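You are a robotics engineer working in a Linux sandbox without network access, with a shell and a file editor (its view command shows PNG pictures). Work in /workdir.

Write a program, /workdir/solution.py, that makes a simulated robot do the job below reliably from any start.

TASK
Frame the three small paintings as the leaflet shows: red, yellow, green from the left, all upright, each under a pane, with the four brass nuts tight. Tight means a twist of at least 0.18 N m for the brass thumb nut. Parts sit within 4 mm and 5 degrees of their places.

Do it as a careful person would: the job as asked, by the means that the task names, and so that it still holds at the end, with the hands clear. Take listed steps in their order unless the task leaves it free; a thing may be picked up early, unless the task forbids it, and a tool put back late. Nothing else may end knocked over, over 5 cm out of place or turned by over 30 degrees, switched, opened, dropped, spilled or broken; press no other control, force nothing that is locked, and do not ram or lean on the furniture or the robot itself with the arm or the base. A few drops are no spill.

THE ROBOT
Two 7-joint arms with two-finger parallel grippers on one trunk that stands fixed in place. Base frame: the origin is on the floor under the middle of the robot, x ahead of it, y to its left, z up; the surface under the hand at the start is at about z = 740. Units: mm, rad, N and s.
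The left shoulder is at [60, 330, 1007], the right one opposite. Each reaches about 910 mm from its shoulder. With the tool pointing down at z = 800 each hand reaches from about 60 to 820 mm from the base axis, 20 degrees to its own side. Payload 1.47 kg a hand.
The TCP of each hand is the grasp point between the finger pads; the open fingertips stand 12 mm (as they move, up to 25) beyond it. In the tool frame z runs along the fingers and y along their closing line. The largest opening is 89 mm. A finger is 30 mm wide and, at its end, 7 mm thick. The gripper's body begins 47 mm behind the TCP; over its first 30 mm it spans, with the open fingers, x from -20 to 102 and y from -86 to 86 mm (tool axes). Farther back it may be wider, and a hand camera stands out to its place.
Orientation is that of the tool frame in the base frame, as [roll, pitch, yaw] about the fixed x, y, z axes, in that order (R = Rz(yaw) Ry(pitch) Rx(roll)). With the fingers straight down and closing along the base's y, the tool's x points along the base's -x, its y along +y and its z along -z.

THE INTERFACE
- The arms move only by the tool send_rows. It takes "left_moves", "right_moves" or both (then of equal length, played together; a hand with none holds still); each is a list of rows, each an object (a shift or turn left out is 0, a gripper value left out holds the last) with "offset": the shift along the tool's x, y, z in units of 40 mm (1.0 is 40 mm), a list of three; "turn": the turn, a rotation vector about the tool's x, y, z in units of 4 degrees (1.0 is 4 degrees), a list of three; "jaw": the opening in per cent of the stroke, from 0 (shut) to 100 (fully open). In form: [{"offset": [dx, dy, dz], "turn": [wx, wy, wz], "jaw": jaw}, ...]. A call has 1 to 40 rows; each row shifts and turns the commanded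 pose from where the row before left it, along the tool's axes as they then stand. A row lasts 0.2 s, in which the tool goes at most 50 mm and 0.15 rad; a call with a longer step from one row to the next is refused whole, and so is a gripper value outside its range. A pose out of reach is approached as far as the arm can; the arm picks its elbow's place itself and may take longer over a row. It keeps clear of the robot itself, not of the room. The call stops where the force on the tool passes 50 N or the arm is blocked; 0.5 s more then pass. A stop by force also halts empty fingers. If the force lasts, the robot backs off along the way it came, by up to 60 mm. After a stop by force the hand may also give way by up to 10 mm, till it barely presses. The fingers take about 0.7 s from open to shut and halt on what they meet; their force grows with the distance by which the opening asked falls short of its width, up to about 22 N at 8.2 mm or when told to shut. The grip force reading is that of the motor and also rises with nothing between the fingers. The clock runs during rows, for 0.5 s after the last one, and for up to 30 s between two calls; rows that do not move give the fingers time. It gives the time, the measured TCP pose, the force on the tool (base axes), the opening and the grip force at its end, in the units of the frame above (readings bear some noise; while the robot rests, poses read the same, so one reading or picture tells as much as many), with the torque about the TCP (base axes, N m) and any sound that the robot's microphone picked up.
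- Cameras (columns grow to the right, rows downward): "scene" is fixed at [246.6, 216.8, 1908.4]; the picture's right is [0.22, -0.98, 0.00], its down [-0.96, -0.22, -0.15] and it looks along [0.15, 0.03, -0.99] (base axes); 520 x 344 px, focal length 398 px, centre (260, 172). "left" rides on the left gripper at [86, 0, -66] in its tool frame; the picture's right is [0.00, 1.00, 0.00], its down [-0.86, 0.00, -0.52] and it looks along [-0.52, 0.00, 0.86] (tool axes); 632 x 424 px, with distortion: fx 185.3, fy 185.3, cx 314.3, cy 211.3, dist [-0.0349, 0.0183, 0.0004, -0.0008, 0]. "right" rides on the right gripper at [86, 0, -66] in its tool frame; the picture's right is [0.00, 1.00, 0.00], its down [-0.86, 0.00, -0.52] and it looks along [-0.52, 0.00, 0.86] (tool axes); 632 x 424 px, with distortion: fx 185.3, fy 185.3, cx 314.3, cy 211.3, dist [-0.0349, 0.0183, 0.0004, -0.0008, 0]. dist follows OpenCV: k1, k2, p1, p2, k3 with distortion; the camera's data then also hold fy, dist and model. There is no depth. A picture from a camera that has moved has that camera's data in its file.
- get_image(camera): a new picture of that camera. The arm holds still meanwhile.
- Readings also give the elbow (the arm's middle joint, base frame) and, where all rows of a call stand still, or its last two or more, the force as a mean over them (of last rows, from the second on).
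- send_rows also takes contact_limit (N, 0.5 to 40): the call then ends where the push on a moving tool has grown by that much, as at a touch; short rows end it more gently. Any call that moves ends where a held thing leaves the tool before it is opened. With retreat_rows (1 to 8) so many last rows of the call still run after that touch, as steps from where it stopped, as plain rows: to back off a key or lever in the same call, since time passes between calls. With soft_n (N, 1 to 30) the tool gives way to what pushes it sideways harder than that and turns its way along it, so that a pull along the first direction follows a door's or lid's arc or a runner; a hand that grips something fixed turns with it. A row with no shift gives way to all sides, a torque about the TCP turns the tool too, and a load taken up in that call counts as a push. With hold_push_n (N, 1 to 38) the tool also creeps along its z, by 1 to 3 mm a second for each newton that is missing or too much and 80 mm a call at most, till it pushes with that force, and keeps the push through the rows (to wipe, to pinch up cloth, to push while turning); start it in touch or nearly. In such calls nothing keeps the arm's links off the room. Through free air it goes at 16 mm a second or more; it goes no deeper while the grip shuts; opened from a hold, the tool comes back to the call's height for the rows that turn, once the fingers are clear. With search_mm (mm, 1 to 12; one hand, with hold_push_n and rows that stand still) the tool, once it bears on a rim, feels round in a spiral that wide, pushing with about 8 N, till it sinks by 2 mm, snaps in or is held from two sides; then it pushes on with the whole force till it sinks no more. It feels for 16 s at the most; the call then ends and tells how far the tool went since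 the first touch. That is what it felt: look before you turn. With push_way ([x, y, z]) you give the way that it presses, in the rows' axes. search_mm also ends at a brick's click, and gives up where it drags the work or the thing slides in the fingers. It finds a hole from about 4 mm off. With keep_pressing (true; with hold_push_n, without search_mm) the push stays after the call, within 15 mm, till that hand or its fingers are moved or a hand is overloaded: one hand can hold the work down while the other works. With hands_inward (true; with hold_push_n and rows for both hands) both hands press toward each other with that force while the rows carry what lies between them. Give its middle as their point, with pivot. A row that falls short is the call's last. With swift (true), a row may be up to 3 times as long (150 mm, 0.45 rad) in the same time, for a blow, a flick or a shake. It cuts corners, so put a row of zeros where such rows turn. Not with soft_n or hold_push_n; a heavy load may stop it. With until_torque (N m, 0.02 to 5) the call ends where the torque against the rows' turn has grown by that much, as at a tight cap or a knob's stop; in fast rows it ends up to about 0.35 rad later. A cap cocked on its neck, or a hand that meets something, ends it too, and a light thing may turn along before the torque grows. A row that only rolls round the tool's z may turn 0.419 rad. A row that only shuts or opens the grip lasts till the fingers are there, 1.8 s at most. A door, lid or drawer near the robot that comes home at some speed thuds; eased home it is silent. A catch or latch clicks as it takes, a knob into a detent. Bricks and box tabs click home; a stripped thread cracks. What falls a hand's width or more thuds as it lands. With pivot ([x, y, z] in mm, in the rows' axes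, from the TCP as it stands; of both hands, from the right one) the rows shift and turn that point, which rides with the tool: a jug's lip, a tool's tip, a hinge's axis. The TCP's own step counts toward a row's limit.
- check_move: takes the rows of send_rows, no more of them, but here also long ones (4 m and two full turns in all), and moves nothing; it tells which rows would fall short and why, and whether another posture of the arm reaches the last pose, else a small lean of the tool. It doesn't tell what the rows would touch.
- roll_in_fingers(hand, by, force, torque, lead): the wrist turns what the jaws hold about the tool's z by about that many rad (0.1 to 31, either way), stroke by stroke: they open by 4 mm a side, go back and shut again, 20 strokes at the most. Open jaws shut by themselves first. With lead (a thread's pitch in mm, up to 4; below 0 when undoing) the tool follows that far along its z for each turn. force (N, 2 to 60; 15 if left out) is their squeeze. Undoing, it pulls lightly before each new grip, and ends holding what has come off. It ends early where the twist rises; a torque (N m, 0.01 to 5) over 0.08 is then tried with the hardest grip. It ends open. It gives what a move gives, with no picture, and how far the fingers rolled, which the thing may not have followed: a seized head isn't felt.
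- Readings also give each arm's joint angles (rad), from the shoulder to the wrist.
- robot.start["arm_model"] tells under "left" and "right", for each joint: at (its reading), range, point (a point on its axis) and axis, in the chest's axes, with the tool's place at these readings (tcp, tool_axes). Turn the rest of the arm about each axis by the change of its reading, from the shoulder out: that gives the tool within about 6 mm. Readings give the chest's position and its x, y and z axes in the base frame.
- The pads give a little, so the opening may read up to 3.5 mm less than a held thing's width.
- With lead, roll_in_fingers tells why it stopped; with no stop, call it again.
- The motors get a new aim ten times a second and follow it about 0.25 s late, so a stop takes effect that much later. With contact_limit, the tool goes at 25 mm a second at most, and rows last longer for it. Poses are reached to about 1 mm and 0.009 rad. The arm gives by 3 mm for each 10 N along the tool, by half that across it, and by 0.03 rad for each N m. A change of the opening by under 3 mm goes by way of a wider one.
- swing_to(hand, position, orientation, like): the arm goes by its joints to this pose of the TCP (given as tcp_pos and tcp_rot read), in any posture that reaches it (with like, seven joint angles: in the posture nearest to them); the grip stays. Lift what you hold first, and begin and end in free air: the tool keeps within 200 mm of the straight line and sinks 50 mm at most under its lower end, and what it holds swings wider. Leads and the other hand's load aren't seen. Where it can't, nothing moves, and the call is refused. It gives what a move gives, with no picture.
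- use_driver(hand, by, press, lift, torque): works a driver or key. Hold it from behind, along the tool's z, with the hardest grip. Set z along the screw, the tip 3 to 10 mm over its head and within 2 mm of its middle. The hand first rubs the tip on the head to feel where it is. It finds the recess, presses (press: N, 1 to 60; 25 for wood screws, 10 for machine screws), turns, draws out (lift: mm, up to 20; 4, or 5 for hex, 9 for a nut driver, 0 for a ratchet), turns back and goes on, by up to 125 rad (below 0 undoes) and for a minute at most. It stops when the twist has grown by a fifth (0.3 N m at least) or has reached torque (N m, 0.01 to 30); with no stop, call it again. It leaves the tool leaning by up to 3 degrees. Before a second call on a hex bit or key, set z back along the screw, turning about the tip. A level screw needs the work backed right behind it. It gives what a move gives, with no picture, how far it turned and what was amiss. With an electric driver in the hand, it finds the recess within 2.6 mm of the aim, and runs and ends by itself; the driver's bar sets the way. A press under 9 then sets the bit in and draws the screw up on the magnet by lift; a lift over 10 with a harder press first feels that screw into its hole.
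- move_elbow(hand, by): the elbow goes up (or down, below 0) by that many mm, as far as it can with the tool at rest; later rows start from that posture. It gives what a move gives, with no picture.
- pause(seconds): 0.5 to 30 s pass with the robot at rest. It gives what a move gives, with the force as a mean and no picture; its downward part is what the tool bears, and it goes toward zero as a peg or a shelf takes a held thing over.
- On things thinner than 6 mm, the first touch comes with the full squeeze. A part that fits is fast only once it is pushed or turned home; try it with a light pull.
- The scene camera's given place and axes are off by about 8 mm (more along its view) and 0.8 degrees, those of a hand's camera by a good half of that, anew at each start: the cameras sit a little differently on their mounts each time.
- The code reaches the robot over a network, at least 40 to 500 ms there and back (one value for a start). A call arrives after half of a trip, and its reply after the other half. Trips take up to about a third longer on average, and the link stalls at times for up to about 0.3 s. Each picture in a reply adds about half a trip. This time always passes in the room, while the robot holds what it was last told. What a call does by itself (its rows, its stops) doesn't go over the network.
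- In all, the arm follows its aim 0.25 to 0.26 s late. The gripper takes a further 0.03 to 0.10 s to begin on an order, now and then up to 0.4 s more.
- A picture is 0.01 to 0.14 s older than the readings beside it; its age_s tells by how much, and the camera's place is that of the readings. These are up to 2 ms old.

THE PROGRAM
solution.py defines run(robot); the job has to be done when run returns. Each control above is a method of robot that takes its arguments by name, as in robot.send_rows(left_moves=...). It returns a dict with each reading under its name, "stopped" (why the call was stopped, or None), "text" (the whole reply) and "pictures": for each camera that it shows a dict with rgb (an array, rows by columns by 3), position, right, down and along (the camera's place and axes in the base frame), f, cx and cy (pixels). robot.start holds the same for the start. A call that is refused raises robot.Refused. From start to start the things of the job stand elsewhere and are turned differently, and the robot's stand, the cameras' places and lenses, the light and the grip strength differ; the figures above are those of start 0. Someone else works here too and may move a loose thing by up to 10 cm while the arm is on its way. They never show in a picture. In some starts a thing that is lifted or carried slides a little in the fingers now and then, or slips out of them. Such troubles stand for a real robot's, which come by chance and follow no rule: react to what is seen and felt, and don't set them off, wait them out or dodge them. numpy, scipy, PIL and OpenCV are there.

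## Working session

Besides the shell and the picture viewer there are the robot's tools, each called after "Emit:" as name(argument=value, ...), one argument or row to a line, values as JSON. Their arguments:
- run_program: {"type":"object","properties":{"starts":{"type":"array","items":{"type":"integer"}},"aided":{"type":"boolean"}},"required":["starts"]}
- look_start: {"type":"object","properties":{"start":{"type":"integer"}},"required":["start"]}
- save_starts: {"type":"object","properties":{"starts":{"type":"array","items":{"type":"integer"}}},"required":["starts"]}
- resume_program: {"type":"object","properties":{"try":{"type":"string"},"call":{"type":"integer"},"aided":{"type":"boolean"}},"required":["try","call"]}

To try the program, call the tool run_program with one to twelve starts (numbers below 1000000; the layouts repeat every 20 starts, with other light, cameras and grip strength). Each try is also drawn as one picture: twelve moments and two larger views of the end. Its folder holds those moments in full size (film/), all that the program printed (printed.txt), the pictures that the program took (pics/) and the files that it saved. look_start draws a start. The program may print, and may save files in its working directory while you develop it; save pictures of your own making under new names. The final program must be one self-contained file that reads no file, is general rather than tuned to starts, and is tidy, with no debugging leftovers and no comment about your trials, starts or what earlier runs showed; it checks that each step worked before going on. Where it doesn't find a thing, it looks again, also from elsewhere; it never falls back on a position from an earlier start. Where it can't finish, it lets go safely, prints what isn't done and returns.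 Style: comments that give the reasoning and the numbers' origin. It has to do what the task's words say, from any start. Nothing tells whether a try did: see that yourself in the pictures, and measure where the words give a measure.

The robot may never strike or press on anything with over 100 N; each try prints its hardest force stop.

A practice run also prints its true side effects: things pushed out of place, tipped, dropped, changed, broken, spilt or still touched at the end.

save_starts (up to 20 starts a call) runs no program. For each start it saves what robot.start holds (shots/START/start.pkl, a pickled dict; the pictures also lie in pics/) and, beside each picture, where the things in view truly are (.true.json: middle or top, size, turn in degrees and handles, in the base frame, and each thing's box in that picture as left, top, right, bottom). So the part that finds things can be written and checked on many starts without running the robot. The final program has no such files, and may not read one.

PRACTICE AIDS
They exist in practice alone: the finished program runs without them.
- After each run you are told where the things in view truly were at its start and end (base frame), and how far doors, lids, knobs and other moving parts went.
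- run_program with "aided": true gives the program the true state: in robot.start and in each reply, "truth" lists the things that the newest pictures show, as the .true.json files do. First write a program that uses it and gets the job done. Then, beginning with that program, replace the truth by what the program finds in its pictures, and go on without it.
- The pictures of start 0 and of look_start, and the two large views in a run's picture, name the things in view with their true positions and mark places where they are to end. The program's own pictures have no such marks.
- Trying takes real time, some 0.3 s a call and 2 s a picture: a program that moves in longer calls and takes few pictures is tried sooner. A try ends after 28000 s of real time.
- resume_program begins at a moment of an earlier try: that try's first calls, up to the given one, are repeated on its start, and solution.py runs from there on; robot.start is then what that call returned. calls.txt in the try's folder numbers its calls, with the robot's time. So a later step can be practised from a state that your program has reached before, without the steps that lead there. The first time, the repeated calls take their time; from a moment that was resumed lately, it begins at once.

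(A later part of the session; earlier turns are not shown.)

```bash
cd /workdir; cat src/c_vision.py
```

```text
# ---------------------------------------------------------------------------
# Pictures
# ---------------------------------------------------------------------------

def fingertip(width):
    """How far the fingertips stand beyond the TCP: they swing on links 55 mm long."""
    return np.sqrt(55.0 ** 2 - (width / 2 - 8.9) ** 2) - 29.3


class Camera:
    """A hand camera, with what has been learnt about how it really sits."""

    def __init__(self):
        self.correction = np.eye(4)      # in the camera's own axes
        self.offsets = []                # its given place less the one that follows from the tool's reading
        self.table = None                # the table's colour in its latest picture that showed enough of it

    def offset(self):
        return np.median(self.offsets, 0)


class View:
    """One picture of a hand camera."""

    def __init__(self, picture, camera, tool, width):
        self.camera, self.lens, self.width = camera, picture, width
        self.given = np.eye(4)
        axes = np.array([picture[k] for k in ('right', 'down', 'along')]).T
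        self.given[:3, :3], self.given[:3, 3] = Rotation.from_matrix(axes).as_matrix(), picture['position']
        self.tool = tool
        camera.offsets.append(self.given[:3, 3] - apply(tool, (86.4, 0, -66.4)))
        # Blurred edges lie where they should if the grey values are raised to 1.5.
        self.image = (np.asarray(picture['rgb'], np.float32)[..., :3] / 255) ** 1.5
        self.free, self.colours = self.not_gripper(), None

    def maps(self):
        self.colours = self.colours or colour_maps(self)
        return self.colours

    def eye(self):
        """The camera's pose, in the frame of this hand's own readings."""
        return pose(-self.camera.offset()) @ self.given @ self.camera.correction

    def project(self, points):
        local = apply(inverse(self.eye()), points)
        depth = np.maximum(local[..., 2], 1.0)
        x, y = (np.clip(local[..., i] / depth, -2.5, 2.5) for i in (0, 1))
        k1, k2, p1, p2, k3 = self.lens['dist']
        r2 = x * x + y * y
        radial = 1 + r2 * (k1 + r2 * (k2 + r2 * k3))
        u = x * radial + 2 * p1 * x * y + p2 * (r2 + 2 * x * x)
        v = y * radial + 2 * p2 * x * y + p1 * (r2 + 2 * y * y)
        return np.stack([self.lens['f'] * u + self.lens['cx'] - CENTRE,
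                         self.lens['fy'] * v + self.lens['cy'] - CENTRE], -1)

    def not_gripper(self):
        """Mask of the pixels that neither the fingers nor the gripper's body cover."""
        free = np.ones(self.image.shape[:2], np.uint8)
        half, tip = self.width / 2, fingertip(self.width)
        solids = [[(x, side * (half + y), z) for x in (-17, 17)
                   for y, z in ((0, tip), (9, tip), (0, tip - 48), (24, tip - 36), (50, tip - 70))]
                  for side in (-1, 1)]
        solids.append([(x, y, -43) for x in (-20, 42) for y in (-75, 75)])
        for solid in solids:
            outline = self.project(apply(self.tool, solid))
            cv2.fillConvexPoly(free, cv2.convexHull(outline.round().astype(np.int32)), 0)
        free = cv2.erode(free, np.ones((7, 7), np.uint8), borderType=cv2.BORDER_CONSTANT, borderValue=0)
        return free.astype(np.float32)

    def sees(self, points):
        ahead = apply(inverse(self.eye()), points)[..., 2] > 20
        return ahead & (sample(self.free, self.project(points), cv2.INTER_NEAREST) > 0)


CENTRE = 0.3


def sample(image, pixels, how=cv2.INTER_LINEAR):
    grid = pixels.astype(np.float32).reshape(len(pixels), -1, 2)
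    return cv2.remap(image, grid, None, how).reshape(pixels.shape[:-1] + image.shape[2:])


def log_colour(values):
    """Log of the grey values; the small constant quiets the grain in the dark."""
    return np.log(np.maximum(values, 0) + 0.01) / 1.5


def trace(view, edges, where, radius, screens=()):
    """Look for edges up to radius mm beside where they should be, if the part's pose is `where`.

    Gives, for the points in view: the points, the picture's normals there, the pixels found, and
    which were found at all. screens are (pose, box) of things that may stand in the way.
    """
    eye = view.eye()[:3, 3]
    local_eye = apply(inverse(where), eye)
    sight = unit(local_eye - edges.point)
    facing, other = (sight * edges.face).sum(1), (sight * edges.other).sum(1)
    outward = edges.other
    if edges.material == 'teal':
        keep = abs(other) > 0.12                     # a side face seen edge on has no width
    elif edges.material in ('print', 'bore'):
        keep = facing > 0.2
    else:
        keep = (facing > 0.02) != (other > 0.02)     # only outlines: creases show too weakly
        outward = edges.face + edges.other
        keep &= ~rays_hit(local_eye, edges.point + 0.5 * outward, edges.solids, np.inf)
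    points = apply(where, edges.point)
    keep &= view.sees(points)
    for screen, solid in screens:
        back = inverse(screen)
        keep &= ~rays_hit(apply(back, eye), apply(back, points), [solid + [[-2], [2]]], 1)
    if not keep.any():
        return np.zeros((0, 3)), np.zeros((0, 2)), np.zeros((0, 2)), np.zeros(0, bool)
    points, turn = points[keep], where[:3, :3].T
    pixels = view.project(points)
    along = unit(view.project(points + 0.1 * edges.along[keep] @ turn) - pixels)
    normal = along[:, ::-1] * (1, -1)
    outward = view.project(points + 0.1 * outward[keep] @ turn) - pixels
    normal *= np.where((normal * outward).sum(1) < 0, -1, 1)[:, None]

    # Colour profiles across the edge in half pixels, each the mean of three.
    limit = np.clip(radius * view.lens['f'] / np.linalg.norm(points - eye, axis=1), 1.5, 16)
    steps = np.arange(-np.ceil(limit.max()) - 4, np.ceil(limit.max()) + 4.1, 0.5)
    line = pixels[:, None] + normal[:, None] * steps[:, None]
    colour = sum(sample(view.image, line + k * along[:, None], cv2.INTER_CUBIC) for k in (-1, 0, 1)) / 3
    value = log_colour(colour) @ np.array([np.divide(*way) for way in CONTRAST[edges.material]]).T

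    def beside(values, by):
        return np.roll(values, -by, 1)

    if edges.material == 'teal':
        value = sum(beside(value[..., 0], by) for by in range(-2, 3)) / 5
        strength = value - (beside(value, -7) + beside(value, 7)) / 2
        contrast = value - np.maximum(beside(value, -7), beside(value, 7))
    else:
        strength = np.linalg.norm(beside(colour, 1) - beside(colour, -1), axis=2)
        contrast = (beside(value, -3) - beside(value, 3)).max(2)
    before, after = beside(strength, -1), beside(strength, 1)
    peak = (strength >= before) & (strength > after) & (contrast > 1) & (abs(steps) <= limit[:, None])
    score = peak * np.sqrt(abs(strength)) * ramp(contrast, 0, 3) / (1 + (steps / limit[:, None]) ** 2)
    best = (np.arange(len(points)), score.argmax(1))
    bend = before[best] - 2 * strength[best] + after[best]
    found = steps[best[1]] + 0.25 * (before[best] - after[best]) / np.minimum(bend, -1e-9)
    return points, normal, pixels + normal * found[:, None], score[best] > 0


def misfit(view, points, normal, found):
    """How many pixels the points lie beside their edges, and how that changes as they move."""
    pixels = view.project(points)
    slope = np.stack([((view.project(points + 0.01 * axis) - pixels) * normal).sum(1) * 100 for axis in np.eye(3)], 1)
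    return ((pixels - found) * normal).sum(1), slope


def leverage(slope, points, about):
    """The change of the misfit with a shift (mm) and turn (degrees) of the points in the axes of `about`."""
    moment = np.cross(points - about[:3, 3], slope)
    return np.hstack([slope @ about[:3, :3], np.radians(moment @ about[:3, :3])])


def nudged(where, step):
    return where @ pose(step[:3], tilt=step[3:])


# How far a pose is believed beforehand: shifts in mm and turns in degrees, in the part's axes.
LOOSE = (10, 10, 6, 15, 15, 10)
LEVEL = (10, 10, 6, 0.01, 0.01, 10)
SLIDING = (10, 10, 0.01, 0.01, 0.01, 10)


class Fit:
    """A pose that is being fitted to edges. support: the share of the edge points in view that agree."""

    def __init__(self, edges, where, belief, screens=()):
        self.edges, self.start, self.belief, self.screens = edges, where, np.array(belief, float), screens
        self.pose, self.support, self.count, self.spread = where, 0.0, 0, np.array(belief, float)


def refine(fits, views, radii=(6, 4, 2.5, 1.5, 1.0), camera=None):
    """Move the fits onto the edges in the views, searching ever closer.

    With a camera given, how it sits on the hand is fitted along with them.
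    """
    size = 6 * len(fits) + 6
    for radius in radii:
        traces, totals = [], np.zeros(len(fits))
        for (k, fit), view in itertools.product(enumerate(fits), views):
            parts = [trace(view, edges, fit.pose, radius, fit.screens) for edges in fit.edges]
            points, normal, found, good = (np.concatenate(column) for column in zip(*parts))
            totals[k] += len(points)
            if good.any():
                traces.append((k, view, apply(inverse(fit.pose), points[good]), normal[good], found[good]))
        for _ in range(3):
            matrix, vector, agreeing = np.zeros((size, size)), np.zeros(size), np.zeros(len(fits))
            for k, view, local, normal, found in traces:
                points = apply(fits[k].pose, local)
                error, slope = misfit(view, points, normal, found)
                rows = np.zeros((len(points), size))
                rows[:, 6 * k:6 * k + 6] = leverage(slope, points, fits[k].pose)
                if camera:
                    rows[:, -6:] = -leverage(slope, points, view.eye())
                # Each point counts as good to half a pixel; stray ones hardly count.
                weight = 4 / (1 + (error / (0.35 * radius)) ** 2)
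                matrix += rows.T @ (rows * weight[:, None])
                vector -= rows.T @ (error * weight)
                agreeing[k] += (abs(error) < 0.7).sum()
            # The mount of a camera is off by some 5 mm and half a degree.
            drift = [inverse(fit.start) @ fit.pose for fit in fits] + [camera.correction if camera else np.eye(4)]
            belief = np.concatenate([fit.belief for fit in fits] + [(5, 5, 5, 0.5, 0.5, 0.5)])
            matrix += np.diag(belief ** -2.0)
            vector -= np.concatenate([np.r_[d[:3, 3], turn_of(d)] for d in drift]) / belief ** 2
            step = np.linalg.solve(matrix, vector)
            for k, fit in enumerate(fits):
                fit.pose = nudged(fit.pose, step[6 * k:6 * k + 6])
            if camera:
                camera.correction = nudged(camera.correction, step[-6:])
    spread = np.sqrt(np.diag(np.linalg.inv(matrix)))
    for k, fit in enumerate(fits):
        fit.count, fit.support, fit.spread = agreeing[k], agreeing[k] / max(totals[k], 1), spread[6 * k:6 * k + 6]
    return fits[0]


def support(edges, where, view):
    """The share of a part's edge points in one view that lie on edges."""
    return refine([Fit(edges, where, [0.01] * 6)], [view], (1.0,)).support
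```

```bash
cd /workdir; cat src/d_search.py src/e_hand.py
```

```text
# ---------------------------------------------------------------------------
# Searching: colour maps, laid out as seen from above, and matched with stencils
# ---------------------------------------------------------------------------

def colour_maps(view):
    """For each material, how much each pixel looks like it (0 to 1).

    Colours are log ratios to the green table's, which takes out the light and the camera's cast.
    """
    logs = log_colour(cv2.GaussianBlur(view.image, (0, 0), 0.6))
    colour = np.dstack([logs[..., 1], logs[..., 0] - logs[..., 1], logs[..., 2] - logs[..., 1]])
    light, red, blue = colour.transpose(2, 0, 1)
    table = (abs((red + blue) / 2 + 0.185) < 0.115) & (abs(red - blue) < 0.45) & (light > -1.15) & (view.free > 0)
    if table.sum() > 4000 or view.camera.table is None:
        view.camera.table = np.median(colour[table] if table.any() else colour.reshape(-1, 3), 0)
    light, red, blue = (colour - view.camera.table).astype(np.float32).transpose(2, 0, 1)
    grey, warm = (red + blue) / 2, red - blue
    lines = cv2.morphologyEx(-red, cv2.MORPH_TOPHAT, np.ones((11, 11), np.uint8))
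    return {
        'table': ramp(abs(grey), 0.07, 0.035) * ramp(abs(warm), 0.2, 0.12) * ramp(light, -0.9, -0.7),
        'dark': ramp(light, -0.15, -0.4) * ramp(grey, 0.04, 0.08) * ramp(warm, 0.25, 0.12),
        'ivory': ramp(light, -0.05, 0.15) * ramp(grey, 0.02, 0.05) * ramp(warm, 0.3, 0.2),
        'wood': ramp(red, 0.2, 0.3) * ramp(red, 0.75, 0.6) * ramp(blue, -0.45, -0.3) * ramp(light, 0.3, 0.1),
        'brass': ramp(blue, -0.3, -0.55) * ramp(red, 0.08, 0.18),
        'red': ramp(red, 0.45, 0.62) * ramp(light, -1.1, -0.9),
        'yellow': ramp(blue, -0.4, -0.7) * ramp(red, 0.0, 0.1) * ramp(red, 0.6, 0.45),
        'green': ramp(red, 0.0, -0.12) * ramp(blue, -0.15, -0.35),
        'teal': ramp(lines, 0.015, 0.06) * ramp(blue, -0.25, -0.1) * ramp(red, 0.25, 0.15),
    }


class Sheet:
    """A piece of a level plane, in square cells, and where the views show them."""

    def __init__(self, views, low, high, height, step, leaflet=None):
        self.views, self.step, self.low = views, step, np.array(low[:2], float)
        xs, ys = (np.arange(low[i], high[i], step) for i in (0, 1))
        self.points = np.stack(np.broadcast_arrays(xs[:, None], ys[None], height), -1).astype(float)
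        self.pixels, self.weights = [view.project(self.points) for view in views], []
        for view in views:
            eye = view.eye()[:3, 3]
            seen = view.sees(self.points)
            if leaflet is not None:
                back = inverse(leaflet)
                hidden = rays_hit(apply(back, eye), apply(back, self.points.reshape(-1, 3)), [LEAFLET], 1)
                seen &= ~hidden.reshape(seen.shape)
            # The nearest, steepest view counts most.
            self.weights.append(seen * ((eye[2] - height) / np.linalg.norm(self.points - eye, axis=2)) ** 8)

    def layers(self, colour):
        return [sample(view.maps()[colour], pixels) * (weight > 0)
                for view, pixels, weight in zip(self.views, self.pixels, self.weights)]

    def blend(self, colour):
        total = sum(layer * weight for layer, weight in zip(self.layers(colour), self.weights))
        return (total / np.maximum(sum(self.weights), 1e-12)).astype(np.float32)

    def cells(self, points):
        """Points as OpenCV wants them for drawing on a layer."""
        return ((np.asarray(points)[:, :2] - self.low) / self.step)[:, ::-1].round().astype(np.int32)

    def polygon(self, points):
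        mask = np.zeros(self.points.shape[:2], np.uint8)
        return cv2.fillConvexPoly(mask, cv2.convexHull(self.cells(points)), 1) > 0

    def match(self, layers, stencil, size, yaws):
        """For each cell the best score of the stencil centred there, and the yaw it had.

        The score is a layer's mean on the stencil's plus side less that on its minus side.
        """
        count = int(size / self.step) + 1
        x, y = np.mgrid[-count:count + 1, -count:count + 1] * self.step
        best, best_yaw = np.full(layers[0].shape, -np.inf), np.zeros(layers[0].shape)
        for yaw in yaws:
            c, s = np.cos(np.radians(yaw)), np.sin(np.radians(yaw))
            kernel = stencil(c * x + s * y, c * y - s * x)
            plus, minus = np.maximum(kernel, 0), np.maximum(-kernel, 0)
            kernel = (plus / plus.sum() - minus / max(minus.sum(), 1)).astype(np.float32)
            score = np.max([cv2.filter2D(layer.astype(np.float32), -1, kernel, borderType=cv2.BORDER_CONSTANT)
                            for layer in layers], 0)
            best_yaw[score > best] = yaw
            best = np.maximum(best, score)
        return best, best_yaw


def candidates(shape, sheet, allowed, count):
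    """The likeliest level poses of a shape on the sheet, best first, with their scores."""
    reach = np.hypot(*shape.size[:2]) / 2
    # Yaws so close that the corners are at most 2.5 mm, or a fortieth of the length, off.
    yaws = [0] if shape is NUT else np.arange(-90, 90, np.degrees(max(4, reach / 20) / reach))
    # Glare hides a nut or a pane's sides in some views, and the thin lines of two views do not coincide.
    layers = sheet.layers(shape.colour) if shape in (NUT, PANE) else [sheet.blend(shape.colour)]
    score, yaw = sheet.match([layer * allowed for layer in layers], shape.stencil, reach + 24, yaws)
    for _ in range(count):
        cell = np.unravel_index(score.argmax(), score.shape)
        where = pose(sheet.points[cell] - shape.size[2] * UP, yaw[cell])
        yield score[cell], where
        score[sheet.polygon(corners(where, shape.solid * (1.6, 1.6, 1)))] = -np.inf


def find_leaflet(views, frame):
    """The leaflet's pose, from its foot: paper behind a line, the table before it and beside it."""
    far = corners(frame, FRAME.solid)[:, 0].max()
    sheet = Sheet(views, (far - 100, -450), (far + 350, 800), TABLE + 4, 2.0)
    paper = sheet.blend('ivory') - sheet.blend('table') - sheet.blend('dark') / 2

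    def foot(x, y):
        return (1.0 * within(x - 8, y, 14, 416) - within(x + 8, y, 14, 416)
                - 4.0 * within(x - 6, abs(y) - 232, 12, 24))

    score, yaw = sheet.match([paper], foot, 250, np.arange(-20, 20.1, 1.0))
    score[sheet.points[..., 0] < far - 30] = -np.inf
    cell = np.unravel_index(score.argmax(), score.shape)
    return pose(sheet.points[cell], yaw[cell]) @ pose(tilt=(0, LEAFLET_LEAN, 0))


def bare_table(sheet):
    """Where some view sees the table itself; specks and scribbles on it are passed over."""
    bare = (np.max(sheet.layers('table'), 0) > 0.5).astype(np.uint8)
    for operation, size in ((cv2.MORPH_OPEN, 2), (cv2.MORPH_CLOSE, 5), (cv2.MORPH_OPEN, 5)):
        bare = cv2.morphologyEx(bare, operation, np.ones((size, size), np.uint8))
    return bare
# ---------------------------------------------------------------------------
# One arm
# ---------------------------------------------------------------------------

STROKE = 88.7
SAFE = TABLE + 70            # nothing on the table is higher than a nut resting on a stud (63)
# From the arm's model: the wrist's bending joint lies behind the TCP and beside the tool's axis.
# Upper arm and forearm are cranked: their lengths from joint to joint, and their cranks in rad.
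WRIST_BACK, WRIST_ASIDE = 247.0, 76.0
UPPER_ARM, FOREARM = (297.7, 0.177), (351.2, 0.223)
REACH = 636.0                # the two are 649 together; the rest is kept to correct with
WRIST_RANGE = 140.0          # the last joint ends at 175, and the elbow's swing takes up to 30 of that


def tool_pose(place, yaw, tilt=(0, 0, 0)):
    """The tool pointing down; at yaw 0 its camera is towards -x, at 180 towards +x."""
    return pose(place, yaw, tilt) @ DOWN


def finger_points(width):
    """Points on the outside of both fingers and their links, in the tool's axes."""
    tip = fingertip(width)
    return np.array([(x, side * (width / 2 + y), tip - back) for side in (-1, 1) for x in (-15, 0, 15)
                     for y, back in ((0, 0), (7, 0), (11, 15), (22, 33), (42, 60))])


# The camera's housing and the gripper's body.
BODY_POINTS = np.array([(x, side * y, z) for side in (-1, 1)
                        for x, y, z in ((104, 24, -47), (104, 24, -90), (45, 70, -90), (-40, 70, -90))])


class Hand:
    """Every move is worked out from the measured pose, so the arm's errors do not add up."""

    def __init__(self, robot, side):
        self.robot, self.side, self.reply = robot, side, robot.start
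        self.outward = 1 if side == 'left' else -1
        self.shoulder = np.array(robot.start['chest position']) + (60, 330 * self.outward, 0)
        self.camera = Camera()
        self.part = None         # what it holds ...
        self.held = None         # ... that part's pose in the tool's axes ...
        self.grip_width = None   # ... and the opening that it was gripped with

    def read(self, name):
        return self.reply[f'{self.side}_{name}']

    def tool(self):
        tool = pose(self.read('tcp_pos'))
        tool[:3, :3] = Rotation.from_euler('xyz', self.read('tcp_rot')).as_matrix()
        return tool

    def bearing(self, tool):
        x, y, _ = apply(tool, (0, 0, -WRIST_BACK)) - self.shoulder
        return np.degrees(np.arctan2(y, x))

    def wrist(self, tool):
        """About how far the last joint is from the middle of its range at this pose."""
        return (yaw_of(tool @ DOWN) - self.bearing(tool)) % 360 - 180

    def stretch(self, tool):
        """How far the forearm's end must be from the shoulder."""
        way = apply(tool, (0, 0, -WRIST_BACK)) - self.shoulder
        along = way @ tool[:3, 2]
        return np.hypot(np.linalg.norm(way - along * tool[:3, 2]) - WRIST_ASIDE, along)

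    def within_reach(self, tool):
        """The same pose, drawn towards the shoulder as far as it takes."""
        inward = unit((self.shoulder - tool[:3, 3]) * (1, 1, 0))
        for _ in range(200):
            if self.stretch(tool) <= REACH:
                break
            tool = pose(4 * inward) @ tool
        return tool

    def outline(self):
        """Points on the gripper and on what it holds, in the tool's axes."""
        points = [finger_points(self.read('width')), BODY_POINTS]
        if self.part:
            points.append(corners(self.held, self.part.shape.solid))
        return np.vstack(points)

    def line(self, start, goal, step=45.0, unwound=None):
        """Poses from start to goal, a row apart. The yaw goes the way that the last joint can."""
        yaws = [self.bearing(tool) + 180 + self.wrist(tool) for tool in (start, goal)]
        if unwound is not None:
            yaws[0] += 360 * np.round((unwound - self.wrist(start)) / 360)
        ends = np.array([np.r_[tool[:3, 3], yaw, tilt_of(tool @ DOWN)] for tool, yaw in zip((start, goal), yaws)])
        way = ends[1] - ends[0]
        count = int(max(np.linalg.norm(way[:3]) / step, (abs(way[3]) + np.linalg.norm(way[4:])) / 8)) + 1
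        return [tool_pose(at[:3], at[3], at[4:]) for at in np.linspace(*ends, count + 1)[1:]]

    def unwound_wrist(self):
        """wrist() as the arm stands; near half a turn only the joint's reading tells which way round it is."""
        wrist, joint = self.wrist(self.tool()), self.outward * np.degrees(self.read('joint angles')[6])
        return wrist + 360 * np.round((joint - wrist) / 360)

    def twist(self):
        """How far the upper arm is rolled out of the upright plane through shoulder and hand."""
        return abs(np.degrees(self.read('joint angles')[2]))

    def untwist(self):
        """Swing the elbow back into that plane; left to drift, it runs the first joint into its stop."""
        tool = self.tool()
        x, y, height = apply(tool, (0, 0, -WRIST_BACK)) - self.shoulder
        out = np.hypot(x, y) - WRIST_ASIDE
        (upper, upper_bend), (fore, fore_bend) = UPPER_ARM, FOREARM
        span = min(np.hypot(out, height), upper + fore - 1)
        lift = np.arctan2(out, height) - np.arccos((upper ** 2 + span ** 2 - fore ** 2) / (2 * upper * span)) - upper_bend
        bend = np.arccos((span ** 2 - upper ** 2 - fore ** 2) / (2 * upper * fore)) + upper_bend + fore_bend
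        roll = self.outward * np.radians(self.unwound_wrist())
        like = [-self.outward * np.arctan2(y, x), lift, 0, bend, 0, np.pi - lift - bend, roll]
        try:
            self.reply = self.robot.swing_to(
                hand=self.side, position=tool[:3, 3].tolist(), like=[float(angle) for angle in like],
                orientation=Rotation.from_matrix(tool[:3, :3]).as_euler('xyz').tolist())
        except self.robot.Refused:
            return               # the next journey tries again from another place
        self.check_hold()

    def send(self, rows, **options):
        """Play rows; tells whether they were stopped."""
        for first in range(0, len(rows), 40):
            self.reply = self.robot.send_rows(**{self.side + '_moves': rows[first:first + 40]}, **options)
            if self.reply['stopped']:
                break
        self.check_hold()
        return self.reply['stopped']

    def check_hold(self):
        stopped = self.reply['stopped']
        if self.part and ('left the tool' in (stopped or '') or self.read('width') < self.grip_width - 4):
            part, self.part = self.part, None
            part.pose = self.tool() @ self.held
            part.pose = pose((*part.pose[:2, 3], TABLE + 8), yaw_of(part.pose))
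            raise Trouble(f'the {part.shape.name} slipped out of the {self.side} hand')

    def follow(self, path, opening=None, rest=2):
        """Go through poses in free air. The arm creeps on for a while, hence the rows of rest."""
        rows, last = [], self.tool()
        for tool in path:
            step = inverse(last) @ tool
            rows.append({'offset': (step[:3, 3] / 40).tolist(), 'turn': (turn_of(step) / 4).tolist()})
            last = tool
        if opening is not None:
            rows[0]['jaw'] = min(100.0, 100 * opening / STROKE)
        if self.send(rows + [{}] * rest):
            raise Trouble(f'the {self.side} hand met something on its way')
        if np.linalg.norm(self.tool()[:3, 3] - last[:3, 3]) > 15:
            raise Trouble(f'the {self.side} hand fell short of where it was sent')

    def go(self, goal, step=45.0, rest=2):
        self.follow(self.line(self.tool(), goal, step), rest=rest)

    def rise(self, by):
        if by > 0:
            self.go(pose(by * UP) @ self.tool(), step=15.0, rest=0)

    def align(self, goal, points, level, height, tries=8):
        """Correct until the points (tool axes) are all where they should be, within these two tolerances.

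        Each move ends with a new error of its own, so only part of what is left is corrected.
        """
        for attempt in range(tries):
            tool = self.tool()
            miss = apply(goal, points) - apply(tool, points)
            worst = max(np.linalg.norm(miss[:, :2], axis=1).max() / level, abs(miss[:, 2].mean()) / height)
            if worst < 1 + attempt / tries:
                return
            error, gain = inverse(tool) @ goal, 0.9 if abs(miss).max() > 2.5 else 0.65
            self.follow([tool @ pose(gain * error[:3, 3], tilt=gain * turn_of(error))], rest=1)

    def feel(self, way, force):
        """Move by way (base axes) until the push has grown by force; gives how much of it was left."""
        start, length = self.tool(), np.linalg.norm(way)
        count = int(length / (1.5 if length < 12 else 3.0)) + 1
        self.send([{'offset': (start[:3, :3].T @ way / count / 40).tolist()}] * count, contact_limit=force)
        return length - (self.tool()[:3, 3] - start[:3, 3]) @ way / length

    def jaw(self, opening):
        self.send([{'jaw': min(100.0, 100 * opening / STROKE)}])

    def release(self):
        """Open a little: the fingers are still beside the part, and maybe beside others."""
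        part, self.part = self.part, None
        part.pose = self.tool() @ self.held
        self.jaw(self.grip_width + 12)

    def tips(self):
        """The height of the lowest fingertip."""
        return apply(self.tool(), finger_points(self.read('width')))[:, 2].min()

    def view(self):
        picture = self.robot.get_image(camera=self.side)['pictures'][self.side]
        return View(picture, self.camera, self.tool(), self.read('width'))
```

```bash
cd /workdir; cat src/f_room.py
```

```text
# ---------------------------------------------------------------------------
# What is known of the table, and plans that fit into it
# ---------------------------------------------------------------------------

AREA = (180, -640), (960, 900)       # the part of the room that the hands can reach, and a little more


class Part:
    def __init__(self, shape, where):
        self.shape, self.pose = shape, where


class Seat:
    """Where a part belongs, in the frame's axes.

    entry   the height of the part's underside at which it first meets a rim or a stud
    lean_to   the way in which it may be pushed for its neighbours to have room
    """

    def __init__(self, shape, place, yaw, entry, lean_to=(0, 0, 0)):
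        self.shape, self.pose, self.entry, self.lean_to = shape, pose(place, yaw), entry, np.array(lean_to)

    def goals(self, frame):
        return [frame @ self.pose @ pose(yaw=turn) for turn in self.shape.turns]

    def holds(self, frame, where):
        """Is a part at this pose in the seat? The play allows about 2 mm at the corners."""
        mine = corners(where, self.shape.solid)
        return any(np.all(abs(corners(goal, self.shape.solid) - mine) < (3.5, 3.5, 2.5)) for goal in self.goals(frame))


# The leaflet's steps. Seen with the paintings upright, the frame's x runs to the right.
STEPS = [
    [Seat(shape, (k * PITCH, 0, POCKET_FLOOR), 0, FRAME_TOP) for k, shape in zip((-1, 0, 1), PAINTINGS)],
    [Seat(PANE, (k * PITCH, 0, POCKET_FLOOR + 6), 0, FRAME_TOP) for k in (-1, 0, 1)],
    [Seat(MOUNT, (0, 0, FRAME_TOP), 0, STUD_TOP)],
    [Seat(SHORT_RAIL, (k * 133, 0, MOUNT_TOP), 90, STUD_TOP, (k, 0, 0)) for k in (-1, 1)],
    [Seat(LONG_RAIL, (0, k * 60, MOUNT_TOP), 0, STUD_TOP - 7, (0, k, 0)) for k in (-1, 1)],
    [Seat(NUT, (x, y, RAIL_TOP), 0, STUD_TOP) for x, y in STUDS],
]


class Grip:
    """A way to hold a shape: the tool's pose in the part's axes."""

    def __init__(self, shape, rank, flip, lean):
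        x, y, yaw, self.width = shape.holds[rank]
        self.lean = lean
        self.tool = (pose((x, y, shape.size[2] - shape.depth), yaw + flip) @ pose(tilt=(0, lean, 0))
                     @ tool_pose(fingertip(self.width) * UP, 0))
        # A long rail's end shows in the picture only if it is the near one and lies under the camera.
        unseen_end = shape is LONG_RAIL and x * self.tool[0, 0] <= 0
        self.cost = 0.3 * np.hypot(x, y) / 10 + abs(lean) / 4 + 3 * unseen_end


def grips_of(shape):
    # A thin plate may be fetched with the tool leaning, which reaches 4 mm farther for each degree.
    leans = (0, -10, 10, -20, 20) if shape.holds is PLATE_HOLDS else (0,)
    return [Grip(shape, *way) for way in itertools.product(range(len(shape.holds)), (0, 180), leans)]


class Move:
    """One hand takes a part to a goal: its seat, or (seat None) a place to be picked up from again."""

    def __init__(self, cost, hand=None, grip=None, goal=None, seat=None):
        self.cost, self.hand, self.grip, self.goal, self.seat = cost, hand, grip, goal, seat


def cheapest(moves):
    return min(moves, key=lambda move: move.cost, default=Move(np.inf))


def clearance(points, where, solid):
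    local = apply(inverse(where), points)
    return np.linalg.norm(np.maximum(np.maximum(solid[0] - local, local - solid[1]), 0), axis=1).min()


class Room:
    def __init__(self, hands):
        self.hands = hands
        self.frame = self.leaflet = None
        self.loose = []          # parts that were seen lying about
        self.filled = []         # seats that have their part
        self.rests = []          # level places that a part was taken from
        self.sheet = self.bare = self.rim = None     # the table from above, its free cells, its outline

    def has(self, shape):
        return any(seat.shape is shape for seat in self.filled)

    def frame_solids(self):
        top = max([FRAME_TOP] + [seat.pose[2, 3] + seat.shape.size[2] for seat in self.filled])
        return [box(290, 144, 0, top)] + [box(6, 6, 0, STUD_TOP, x, y) for x, y in STUDS]

    def clear_of_furniture(self, points):
        """Clear of the leaflet, and of the robot's stand with the feet of the arms?"""
        if self.leaflet is not None and clearance(points, self.leaflet, LEAFLET + [[-10, 0, 0], [0, 0, 0]]) == 0:
            return False
        return points[:, 0].min() > 135

    def pose_cost(self, hand, tool, width):
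        """Infinite if the hand cannot work at this pose; above zero near its limits."""
        stretch = max(hand.stretch(tool), hand.stretch(pose(50 * UP) @ tool))
        wrist = abs(hand.wrist(tool)) + lean_of(tool @ DOWN) * 0.7
        if stretch > REACH or wrist > WRIST_RANGE:
            return np.inf
        if not self.clear_of_furniture(apply(tool, np.vstack([finger_points(width + 14), BODY_POINTS]))):
            return np.inf
        return max(0, stretch - REACH + 12) / 6 + max(0, wrist - 100) / 20

    def grip_cost(self, hand, part, where, grip):
        """The same for gripping a part at `where`, with the room that the fingers have there."""
        tool = where @ grip.tool
        cost = grip.cost + self.pose_cost(hand, tool, grip.width)
        if np.isinf(cost):
            return cost
        points = apply(tool, np.vstack([finger_points(grip.width + 14), BODY_POINTS]))
        others = [(other.pose, other.shape.solid) for other in self.loose if other is not part]
        others += [(self.frame, solid) for solid in self.frame_solids()]
        gap = min(clearance(points, *other) for other in others)
        return cost + max(0, 6 - gap) * 1.5 + max(0, TABLE - points[:, 2].min())

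    def seat_cost(self, hand, goal, grip, shape):
        """The same for putting a part into its seat; a nut is turned there in strokes of 140 degrees."""
        tool = goal @ grip.tool
        if shape is not NUT:
            return np.inf if grip.lean else self.pose_cost(hand, tool, grip.width)
        sweep = [self.pose_cost(hand, tool @ pose(yaw=turn), grip.width) for turn in range(0, 141, 20)]
        return max(sweep) if hand.wrist(tool) > 0 else np.inf

    def seat_costs(self, seat, frame):
        """For each hand and grip the best way to seat the part."""
        return [cheapest(Move(self.seat_cost(hand, goal, grip, seat.shape), hand, grip, goal, seat)
                         for goal in seat.goals(frame))
                for hand in self.hands for grip in grips_of(seat.shape)]

    def moves_from(self, part, where, endings):
        for end in endings:
            if np.isfinite(end.cost):
                yield Move(end.cost + self.grip_cost(end.hand, part, where, end.grip),
                           end.hand, end.grip, end.goal, end.seat)

    def direct(self, part, seat):
        return cheapest(self.moves_from(part, part.pose, self.seat_costs(seat, self.frame)))

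    def free_cells(self, but=None):
        free = self.bare.copy()
        for where, solid in [(part.pose, part.shape.solid) for part in self.loose if part is not but]:
            free[self.sheet.polygon(corners(where, solid + [[-6], [6]]))] = 0
        return free

    def resting_places(self, part, keep_free):
        """Level poses at which the part can be put down, the nearest to both arms first."""
        free = self.free_cells(but=part)
        free[self.sheet.polygon(corners(self.frame, FRAME.solid + [[-12], [12]]))] = 0
        if keep_free is not None:
            free[self.sheet.polygon(keep_free)] = 0
        length, width, _ = part.shape.size
        # The fingers need 16 mm on the two sides that they hold; elsewhere 6 will do.
        length, width = (length + 32, width + 12) if part.shape.holds[0][2] else (length + 12, width + 32)
        places = []
        for yaw in range(0, 180, 30):
            score, _ = self.sheet.match([free], lambda x, y: 1.0 * within(x, y, length, width),
                                        np.hypot(length, width) / 2, [yaw])
            # The middle of a free patch is safer than its edge, so the patches are thinned first.
            fits = (score > 0.999).astype(np.uint8)
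            depth = cv2.distanceTransform(fits, cv2.DIST_L2, 3)
            fits = (depth > 0) & (depth >= np.minimum(cv2.dilate(depth, np.ones((9, 9), np.uint8)), 4))
            _, first = np.unique(self.sheet.points[fits] // 24, axis=0, return_index=True)
            places += [pose(point, yaw) for point in self.sheet.points[fits][first]]
        if keep_free is None:
            places += [rest.pose for rest in self.rests if np.array_equal(rest.shape.size[:2], part.shape.size[:2])
                       and all(apart(rest.pose, other.pose) > 70 for other in self.loose)]
        middle = pose((470, 0, 0))
        return sorted(places, key=lambda where: apart(where, middle) + 0.3 * apart(where, part.pose))

    def by_way_of_table(self, part, seat, starts=None, keep_free=None):
        """The best move to a resting place from which the part can then be seated.

        starts limits the hands and grips, as for a part that is already held.
        """
        starts = starts or [Move(self.grip_cost(hand, part, part.pose, grip), hand, grip)
                            for hand in self.hands for grip in grips_of(part.shape)]
        starts = sorted((move for move in starts if np.isfinite(move.cost)), key=lambda move: move.cost)[:8]
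        endings = self.seat_costs(seat, self.frame) if seat else []
        found = []
        for place in self.resting_places(part, keep_free):
            for where in (place, place @ pose(yaw=180)):
                move = cheapest(Move(start.cost + self.grip_cost(start.hand, part, where, start.grip),
                                     start.hand, start.grip, where) for start in starts)
                if seat and np.isfinite(move.cost):
                    move.cost += cheapest(self.moves_from(part, where, endings)).cost
                if np.isfinite(move.cost):
                    found.append(move)
            if len(found) > 24:
                break
        return cheapest(found)

    def plan(self, part, seat):
        move = self.direct(part, seat)
        if move.cost > 12:
            detour = self.by_way_of_table(part, seat)
            detour.cost += 12
            move = cheapest([move, detour])
        return move

    def workable(self, frame):
        """Can every empty seat be reached if the frame lies there? The nuts' are the hardest."""
        seats = [seat for step in STEPS[::-1] for seat in step if seat not in self.filled]
        return all(np.isfinite(cheapest(self.seat_costs(seat, frame)).cost) for seat in seats)

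    def frame_shift(self):
        """The shortest slide of the frame over the bare table that makes it workable.

        Gives the shift, the corners of the ground that it sweeps, and the loose parts in the way.
        """
        free = self.bare.copy()
        # Beside a part the table was hidden from the cameras for some 15 mm.
        for where, solid in [(part.pose, part.shape.solid) for part in self.loose] + [(self.frame, FRAME.solid)]:
            free[self.sheet.polygon(corners(where, solid + [[-16], [16]]))] = 1
        # It may overhang the table's edge by a little.
        free[self.sheet.polygon(widened(self.rim, 25)) & ~self.sheet.polygon(widened(self.rim, -8))] = 1
        options = []
        for shift in itertools.product(range(-130, 41, 10), range(-100, 101, 10), [0]):
            solid = FRAME.solid + [[-5], [5]]
            swept = np.vstack([corners(self.frame, solid), corners(pose(shift) @ self.frame, solid)])
            cells = self.sheet.polygon(swept)
            if np.count_nonzero(cells & (free == 0)) < 12:
                blocking = [part for part in self.loose
                            if (cells & self.sheet.polygon(corners(part.pose, part.shape.solid))).any()]
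                options.append((np.linalg.norm(shift) + 80 * len(blocking), np.array(shift, float), swept, blocking))
        for _, shift, swept, blocking in sorted(options, key=lambda option: option[0]):
            # 5 mm short of the aim must do too, for the frame gives a little in the fingers.
            if shift.any() and self.workable(pose(shift - 5 * unit(shift)) @ self.frame):
                return shift, swept, blocking
        raise Trouble('there is no place for the frame at which the hands reach all of it')


def widened(outline, by):
    """A convex outline with its corners moved out along both axes."""
    return outline + by * np.sign(outline - (outline.min(0) + outline.max(0)) / 2)
```

```bash
cd /workdir; cat src/g_scout.py
```

```text
# ---------------------------------------------------------------------------
# Going about and looking
# ---------------------------------------------------------------------------

def measure(shape, views, guess, screens):
    """The pose of a part near a rough one. Rails and nuts may lie aslant on a tray's rim."""
    tilts = [(0, 0, 0)]
    if shape.colour in ('wood', 'brass'):
        tilts += [(-20, 0, 0), (20, 0, 0)] + [(0, -20, 0), (0, 20, 0)] * (shape is NUT)
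    middle, best = pose(shape.size[2] / 2 * UP), None
    for rise, tilt in itertools.product((0, -7, 7), tilts):
        start = pose(rise * UP) @ guess @ middle @ pose(tilt=tilt) @ inverse(middle)
        fit = refine([Fit(shape.edges, start, LOOSE, screens)], views, (9, 6, 4, 2.5, 1.5, 1.0))
        if best is None or fit.support > best.support:
            best = fit
        if best.support > 0.88:
            break
    return best


def stood_upright(where, views):
    """The painting's pose with its y towards the top. All three show a pale plant whose leaves rise from the stem."""
    x, y = np.meshgrid(np.arange(-20.0, 21), np.arange(-32.0, 33))
    points, rising = apply(where, np.dstack([x, y, np.full_like(x, 6)])), 0.0
    for view in views:
        seen = cv2.erode(view.sees(points).astype(np.uint8), np.ones((5, 5), np.uint8))
        pale = cv2.GaussianBlur(log_colour(sample(view.image, view.project(points))[..., 2]), (0, 0), 1)
        upwards, across = np.gradient(pale)
        # Right of the stem, the edges of a rising leaf have slopes of opposite signs; left of it, of the same.
        rising -= (np.clip(x / 6, -1, 1) * upwards * across * seen * seen[::-1]).sum()
    return where if rising > 0 else where @ pose(yaw=180)


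class Scout:
    """Moves the hands over the table and keeps the Room up to date."""

    def __init__(self, robot):
        self.robot = robot
        self.hands = self.left, self.right = Hand(robot, 'left'), Hand(robot, 'right')
        self.room = Room(self.hands)

    # -- getting about --

    def travel(self, hand, goal, opening=None):
        """Up to a safe height, across, and down to the goal; if need be by a way nearer to the robot."""
        outline = np.vstack([hand.outline(), finger_points(opening or hand.read('width'))])

        def lack(tool):
            return max(0.0, SAFE - apply(tool, outline)[:, 2].min())

        def raised(tool):
            return pose(lack(tool) * UP) @ tool

        def drawn_back(tool, by):
            return pose((-np.clip(tool[0, 3] - 380, 0, by), 0, 0)) @ tool

        if hand.twist() > 26 and apart(hand.tool(), goal) > 80:
            # A swing may dip by 50 mm on its way, and the end of a held rail by some more.
            hand.rise(lack(pose(-65 * UP) @ hand.tool()))
            hand.untwist()
        elif lack(hand.tool()) > 4:
            hand.rise(lack(hand.tool()))
        start, end, routes = hand.tool(), raised(goal), []
        for by in (0, 40, 80, 130, 190, 260):
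            stations = [drawn_back(start, by), drawn_back(end, by), end] if by else [end]
            path = hand.line(start, stations[0], unwound=hand.unwound_wrist())
            for a, b in zip(stations, stations[1:]):
                path += hand.line(a, b)
            path = [raised(tool) for tool in path]
            routes.append((sum(not self.room.clear_of_furniture(apply(tool, outline)) for tool in path), by, path))
            if routes[-1][0] == 0:
                break
        hand.follow(min(routes)[2], opening, rest=0 if lack(goal) else 2)
        if lack(goal):
            # A long move can end 5 mm off, so the way down is a move of its own.
            hand.go(goal, step=25.0)

    def park(self, hand):
        place = tool_pose((330, 560 * hand.outward, 980), 180)
        if apart(hand.tool(), place) > 30:
            self.travel(hand, place, None if hand.part else STROKE)

    def other(self, hand):
        return self.right if hand is self.left else self.left

    def use(self, hand):
        """Only one arm is over the work at a time."""
        self.park(self.other(hand))
        return hand

    def nearest_hand(self, where):
        return min(self.hands, key=lambda hand: np.linalg.norm(where[:3, 3] - hand.shoulder))

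    def look(self, hand, tool):
        """A picture from as near to this pose as the arm's reach and the leaflet allow."""
        outline = hand.outline() if hand.part else np.vstack([finger_points(STROKE), BODY_POINTS])
        tool = hand.within_reach(pose(max(0.0, SAFE - apply(tool, outline)[:, 2].min()) * UP) @ tool)
        way = (tool[:3, 3] - hand.shoulder) * (1, 1, 0)
        tool = pose(unit(way) * max(0.0, 190 - np.linalg.norm(way))) @ tool      # the elbow bends no further
        while tool[0, 3] > 400 and not self.room.clear_of_furniture(apply(tool, outline)):
            tool = pose((-10, 0, 0)) @ tool
        excess = hand.wrist(tool) - np.clip(hand.wrist(tool), -WRIST_RANGE, WRIST_RANGE)
        self.travel(hand, tool @ pose(yaw=excess), None if hand.part else STROKE)
        return hand.view()

    def look_from_both_sides(self, hand, shape, where, tool=None):
        """Two pictures 110 mm apart, from just high enough to show all of the part."""
        top = apply(where, shape.size[2] * UP)
        if tool is None:
            tool = min((tool_pose(top, yaw_of(where) + shape.view_yaw + flip) for flip in (0, 180)),
                       key=lambda tool: abs(hand.wrist(tool)))
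        tool = tool_pose(top, yaw_of(tool @ DOWN))
        ahead = apply(inverse(tool), corners(where, shape.solid))[:, 0].max() * 0.45 - 45
        sides = [tool @ pose((ahead, side, -65 - 0.22 * shape.size.max())) for side in (-55, 55)]
        return [self.look(hand, side) for side in sorted(sides, key=lambda side: apart(side, hand.tool()))]

    def touch(self, hand, where):
        """How high above the frame's underside the surface is that is expected at this tool pose."""
        opening = 14
        self.travel(hand, pose((fingertip(opening) + 14) * UP) @ where, opening)
        hand.align(pose((fingertip(opening) + 7) * UP) @ where, [(0, 0, 0)], 2.0, 2.0)
        hand.feel(-14 * UP, 3)
        return hand.tips() - self.room.frame[2, 3]

    # -- the first look round --

    def survey(self):
        """Four pictures from high up show the whole table. Then the frame serves to check both cameras."""
        views = [self.look(self.right, tool_pose((480, -330, 1005), 270)),
                 self.look(self.left, tool_pose((480, 560, 1005), 90)),
                 self.look(self.right, tool_pose((480, 20, 1005), 270))]
        views.append(self.look(self.use(self.left), tool_pose((480, 200, 1005), 90)))
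        self.map_table(views)
        sheet = Sheet(views, *AREA, TABLE + FRAME_TOP, 3.0)
        _, frame = next(candidates(FRAME, sheet, self.allowed(FRAME, sheet), 1))
        # The frame is the same both ways round; its top is taken to be the side away from the robot.
        self.room.frame = frame if frame[0, 1] > 0 else frame @ pose(yaw=180)
        self.room.leaflet = find_leaflet(views, self.room.frame)
        first_place = self.room.frame
        self.feel_height(self.left, self.calibrate(self.left, LEVEL))
        # Both arms read true to well under a millimetre, so the second may lean on the first one's result.
        self.calibrate(self.use(self.right), (0.7, 0.7, 0.01, 0.01, 0.01, 0.2))
        self.map_table(views)
        self.room.leaflet = find_leaflet(views, first_place)
        # Long before short and paintings before nuts: the one could pass for the other. Panes come later.
        for shape, count in [(p, 1) for p in PAINTINGS] + [(MOUNT, 1), (LONG_RAIL, 2), (SHORT_RAIL, 2), (NUT, 4)]:
            sheet = Sheet(views, *AREA, TABLE + 17, 2.0 if shape is NUT else 3.0, self.room.leaflet)
            for _, where in candidates(shape, sheet, self.allowed(shape, sheet), count):
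                self.room.loose.append(Part(shape, stood_upright(where, views) if shape in PAINTINGS else where))

    def map_table(self, views):
        room = self.room
        room.sheet = Sheet(views, *AREA, TABLE, 2.0)
        room.bare = bare_table(room.sheet)
        count, labels, stats, _ = cv2.connectedComponentsWithStats(room.bare)
        large = np.isin(labels, [k for k in range(1, count) if stats[k, cv2.CC_STAT_AREA] > 1500])
        if not large.any():
            raise Trouble('the table is not to be seen')
        room.rim = cv2.convexHull(room.sheet.points[large][:, :2].astype(np.float32))[:, 0]

    def allowed(self, shape, sheet, but=None):
        """Where to search for a shape: on the table, and not where something else is known to be."""
        room = self.room
        mask = sheet.polygon(widened(room.rim, 20))
        taken = [(part.pose, part.shape) for part in room.loose if part.shape is not shape]
        taken += [(room.frame @ seat.pose, seat.shape) for seat in room.filled
                  if shape is PANE or seat.shape.colour == shape.colour and shape is not MOUNT]
        for where, other in taken:
            mask &= ~sheet.polygon(corners(where, other.solid + [[-2], [2]]))
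        return mask

    def calibrate(self, hand, belief):
        """Find how the camera sits on the hand, from pictures of the frame with the hand turned four ways."""
        for _ in range(3):
            centre = apply(self.room.frame, FRAME_TOP * UP)
            bearing = hand.bearing(tool_pose(centre, 0))
            inward = pose(yaw=bearing)[:3, :3] @ (0, -25, 0)
            ways = [(90, (0, 0, 0)), (150, inward), (210, (0, -25, 0)), (270, (0, 0, 0))]
            ways.sort(key=lambda way: way[0] * -np.sign(hand.unwound_wrist()))
            views = [self.look(hand, tool_pose(centre, bearing + yaw, tilt) @ pose((-20, 0, -110))) for yaw, tilt in ways]
            hand.camera.correction = np.eye(4)
            fit = refine([Fit(FRAME.edges, self.room.frame, belief)], views, (12, 8, 6, 4, 2.5, 1.5, 1, 1), hand.camera)
            # Each picture must agree by itself, or the frame was moved in between.
            if all(support(FRAME.edges, fit.pose, view) > 0.45 for view in views) and fit.support > 0.6:
                self.room.frame = fit.pose
                return views
            hand.camera.correction = np.eye(4)
            self.search_frame(hand)
            belief = (10, 10, belief[2], 0.01, 0.01, 10)
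        raise Trouble('the frame back is not to be found')

    def feel_height(self, hand, views):
        """Pictures hardly tell a lower frame from a higher camera; a touch on the frame's wall does."""
        room = self.room
        tools = [room.frame @ tool_pose((x, y, FRAME_TOP), yaw) for x, y, *_ in FRAME.holds for yaw in (0, 180)]
        tool = min(tools, key=lambda tool: hand.stretch(tool) + abs(hand.wrist(tool)))
        error = self.touch(hand, tool) - FRAME_TOP
        if abs(error) < 3:
            fit = Fit(FRAME.edges, pose(error * UP) @ room.frame, SLIDING)
            room.frame = refine([fit], views, (4, 2.5, 1.5, 1, 1), hand.camera).pose

    # -- the frame --

    def track_frame(self, views, screens=()):
        """Fit the frame anew near where it was; tells whether it is there."""
        room = self.room
        screens = list(screens) + [(room.frame @ seat.pose, seat.shape.solid)
                                   for seat in room.filled if seat.pose[2, 3] > FRAME_TOP]
        if room.has(MOUNT):
            # The mount hides the frame now, and has play on it: it only shows where to look for the studs.
            edges, lift, bottom = MOUNT.edges, pose(FRAME_TOP * UP), RAIL_TOP if room.has(SHORT_RAIL) else MOUNT_TOP
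        else:
            # In a filled pocket the plate's edge shows better than the rim, and would be taken for it.
            outline, *pockets = FRAME.edges
            edges = [outline] + [pocket for pocket, seat in zip(pockets, STEPS[0]) if seat not in room.filled]
            lift, bottom = np.eye(4), FRAME_TOP
        fit = refine([Fit(edges, room.frame @ lift, SLIDING, screens)], views)
        if fit.support < 0.5 or fit.count < 25:
            return False
        rough = fit.pose @ inverse(lift)
        moved = abs(corners(rough, FRAME.solid) - corners(room.frame, FRAME.solid)).max() > 2.5
        # A fit to edges that all run one way says nothing about a shift along them.
        start = rough if moved and fit.spread[:2].max() < 0.5 else room.frame
        # Rails do not hide the studs that stand out of them; nuts and a held part do.
        screens = [(where, solid) for where, solid in screens
                   if solid[1, 0] < 20 or where[2, 3] > room.frame[2, 3] + STUD_TOP]
        edges = [stud_edges(bottom)] + ([] if room.has(MOUNT) else edges)
        fit = Fit(edges, start, (0.5, 0.5, 0.01, 0.01, 0.01, 0.2), screens)
        room.frame = refine([fit], views, (2.5, 1.5, 1.0)).pose
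        return True

    def search_frame(self, hand):
        """Find the frame roughly after it has been moved, looking from higher up and round about."""
        room = self.room
        if hand.part and hand.part.shape.size[0] > 100:      # it would hide too much
            hand = self.use(self.other(hand))
        shape, height = (MOUNT, MOUNT_TOP) if room.has(MOUNT) else (FRAME, FRAME_TOP)
        for aside in (0, 150, -150, 300, -300):
            centre = apply(room.frame, height * UP) + (0, aside, 0)
            view = self.look(hand, tool_pose(centre, 180) @ pose((-20, 0, -220)))
            sheet = Sheet([view], centre - 330, centre + 330, centre[2], 3.0, room.leaflet)
            score, where = next(candidates(shape, sheet, sheet.polygon(widened(room.rim, 20)), 1))
            if score > 0.6:
                yaw = yaw_of(room.frame) + (yaw_of(where) - yaw_of(room.frame) + 90) % 180 - 90
                room.frame = pose((*where[:2, 3], room.frame[2, 3]), yaw)
                return
        raise Trouble('the frame back is not to be found')

    def locate_frame(self, hand):
        for _ in range(3):
            if self.track_frame(self.look_from_both_sides(hand, FRAME, self.room.frame)):
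                return
            self.search_frame(hand)
        raise Trouble('the frame back is not to be found')

    # -- loose parts --

    def inspect(self, hand, part, tool=None):
        """Measure a part from close by; tells whether it is there, or near there."""
        shape, room = part.shape, self.room
        for _ in range(3):
            views = self.look_from_both_sides(hand, shape, part.pose, tool)
            top, span = apply(part.pose, shape.size[2] * UP), shape.size.max() / 2 + 130
            sheet = Sheet(views, top - span, top + span, top[2], 1.5 if span < 200 else 2.5, room.leaflet)
            guesses = [where for score, where in candidates(shape, sheet, self.allowed(shape, sheet), 4) if score > 0.25]
            guesses.sort(key=lambda where: apart(where, part.pose))
            screens = [(other.pose, other.shape.solid) for other in room.loose if other.shape.size[2] > 10 and other.shape is not shape]
            fits = (measure(shape, views, where, screens) for where in [part.pose] + guesses[:2])
            fit = next((fit for fit in fits if fit.support > shape.least and fit.count > 30
                        and -3 < corners(fit.pose, shape.solid)[:, 2].min() - TABLE < 60), None)
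            if fit is None and not guesses:
                return False
            moved = apart(fit.pose if fit else guesses[0], part.pose)
            part.pose = fit.pose if fit else guesses[0]
            if fit and moved < 25:
                if shape in PAINTINGS:
                    part.pose = stood_upright(part.pose, views)
                room.loose = [other for other in room.loose
                              if other is part or other.shape is not shape or apart(other.pose, part.pose) > 20]
                return True
            tool = None
        return False

    def search(self, shape, near):
        """Look over the table, beginning at `near`, until a loose part of this shape is found."""
        room, tried = self.room, []
        spots = [pose((x, y, TABLE + 17)) for x in (400, 620) for y in range(-420, 721, 190)]
        for spot in [pose((*near[:2, 3], TABLE + 17))] + sorted(spots, key=lambda spot: apart(spot, near)):
            hand = self.use(self.nearest_hand(spot))
            view = self.look(hand, tool_pose(spot[:3, 3], 180) @ pose((0, 0, -120 - shape.size.max() / 3)))
            sheet = Sheet([view], spot[:3, 3] - 300, spot[:3, 3] + 300, spot[2, 3], 2.0, room.leaflet)
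            for score, where in candidates(shape, sheet, self.allowed(shape, sheet), 3):
                if score > 0.3 and all(apart(where, other) > 25 for other in tried):
                    tried.append(where)
                    part = Part(shape, where)
                    if self.inspect(self.use(self.nearest_hand(where)), part):
                        room.loose.append(part)
                        return
        raise Trouble(f'no {shape.name} is to be found')
```

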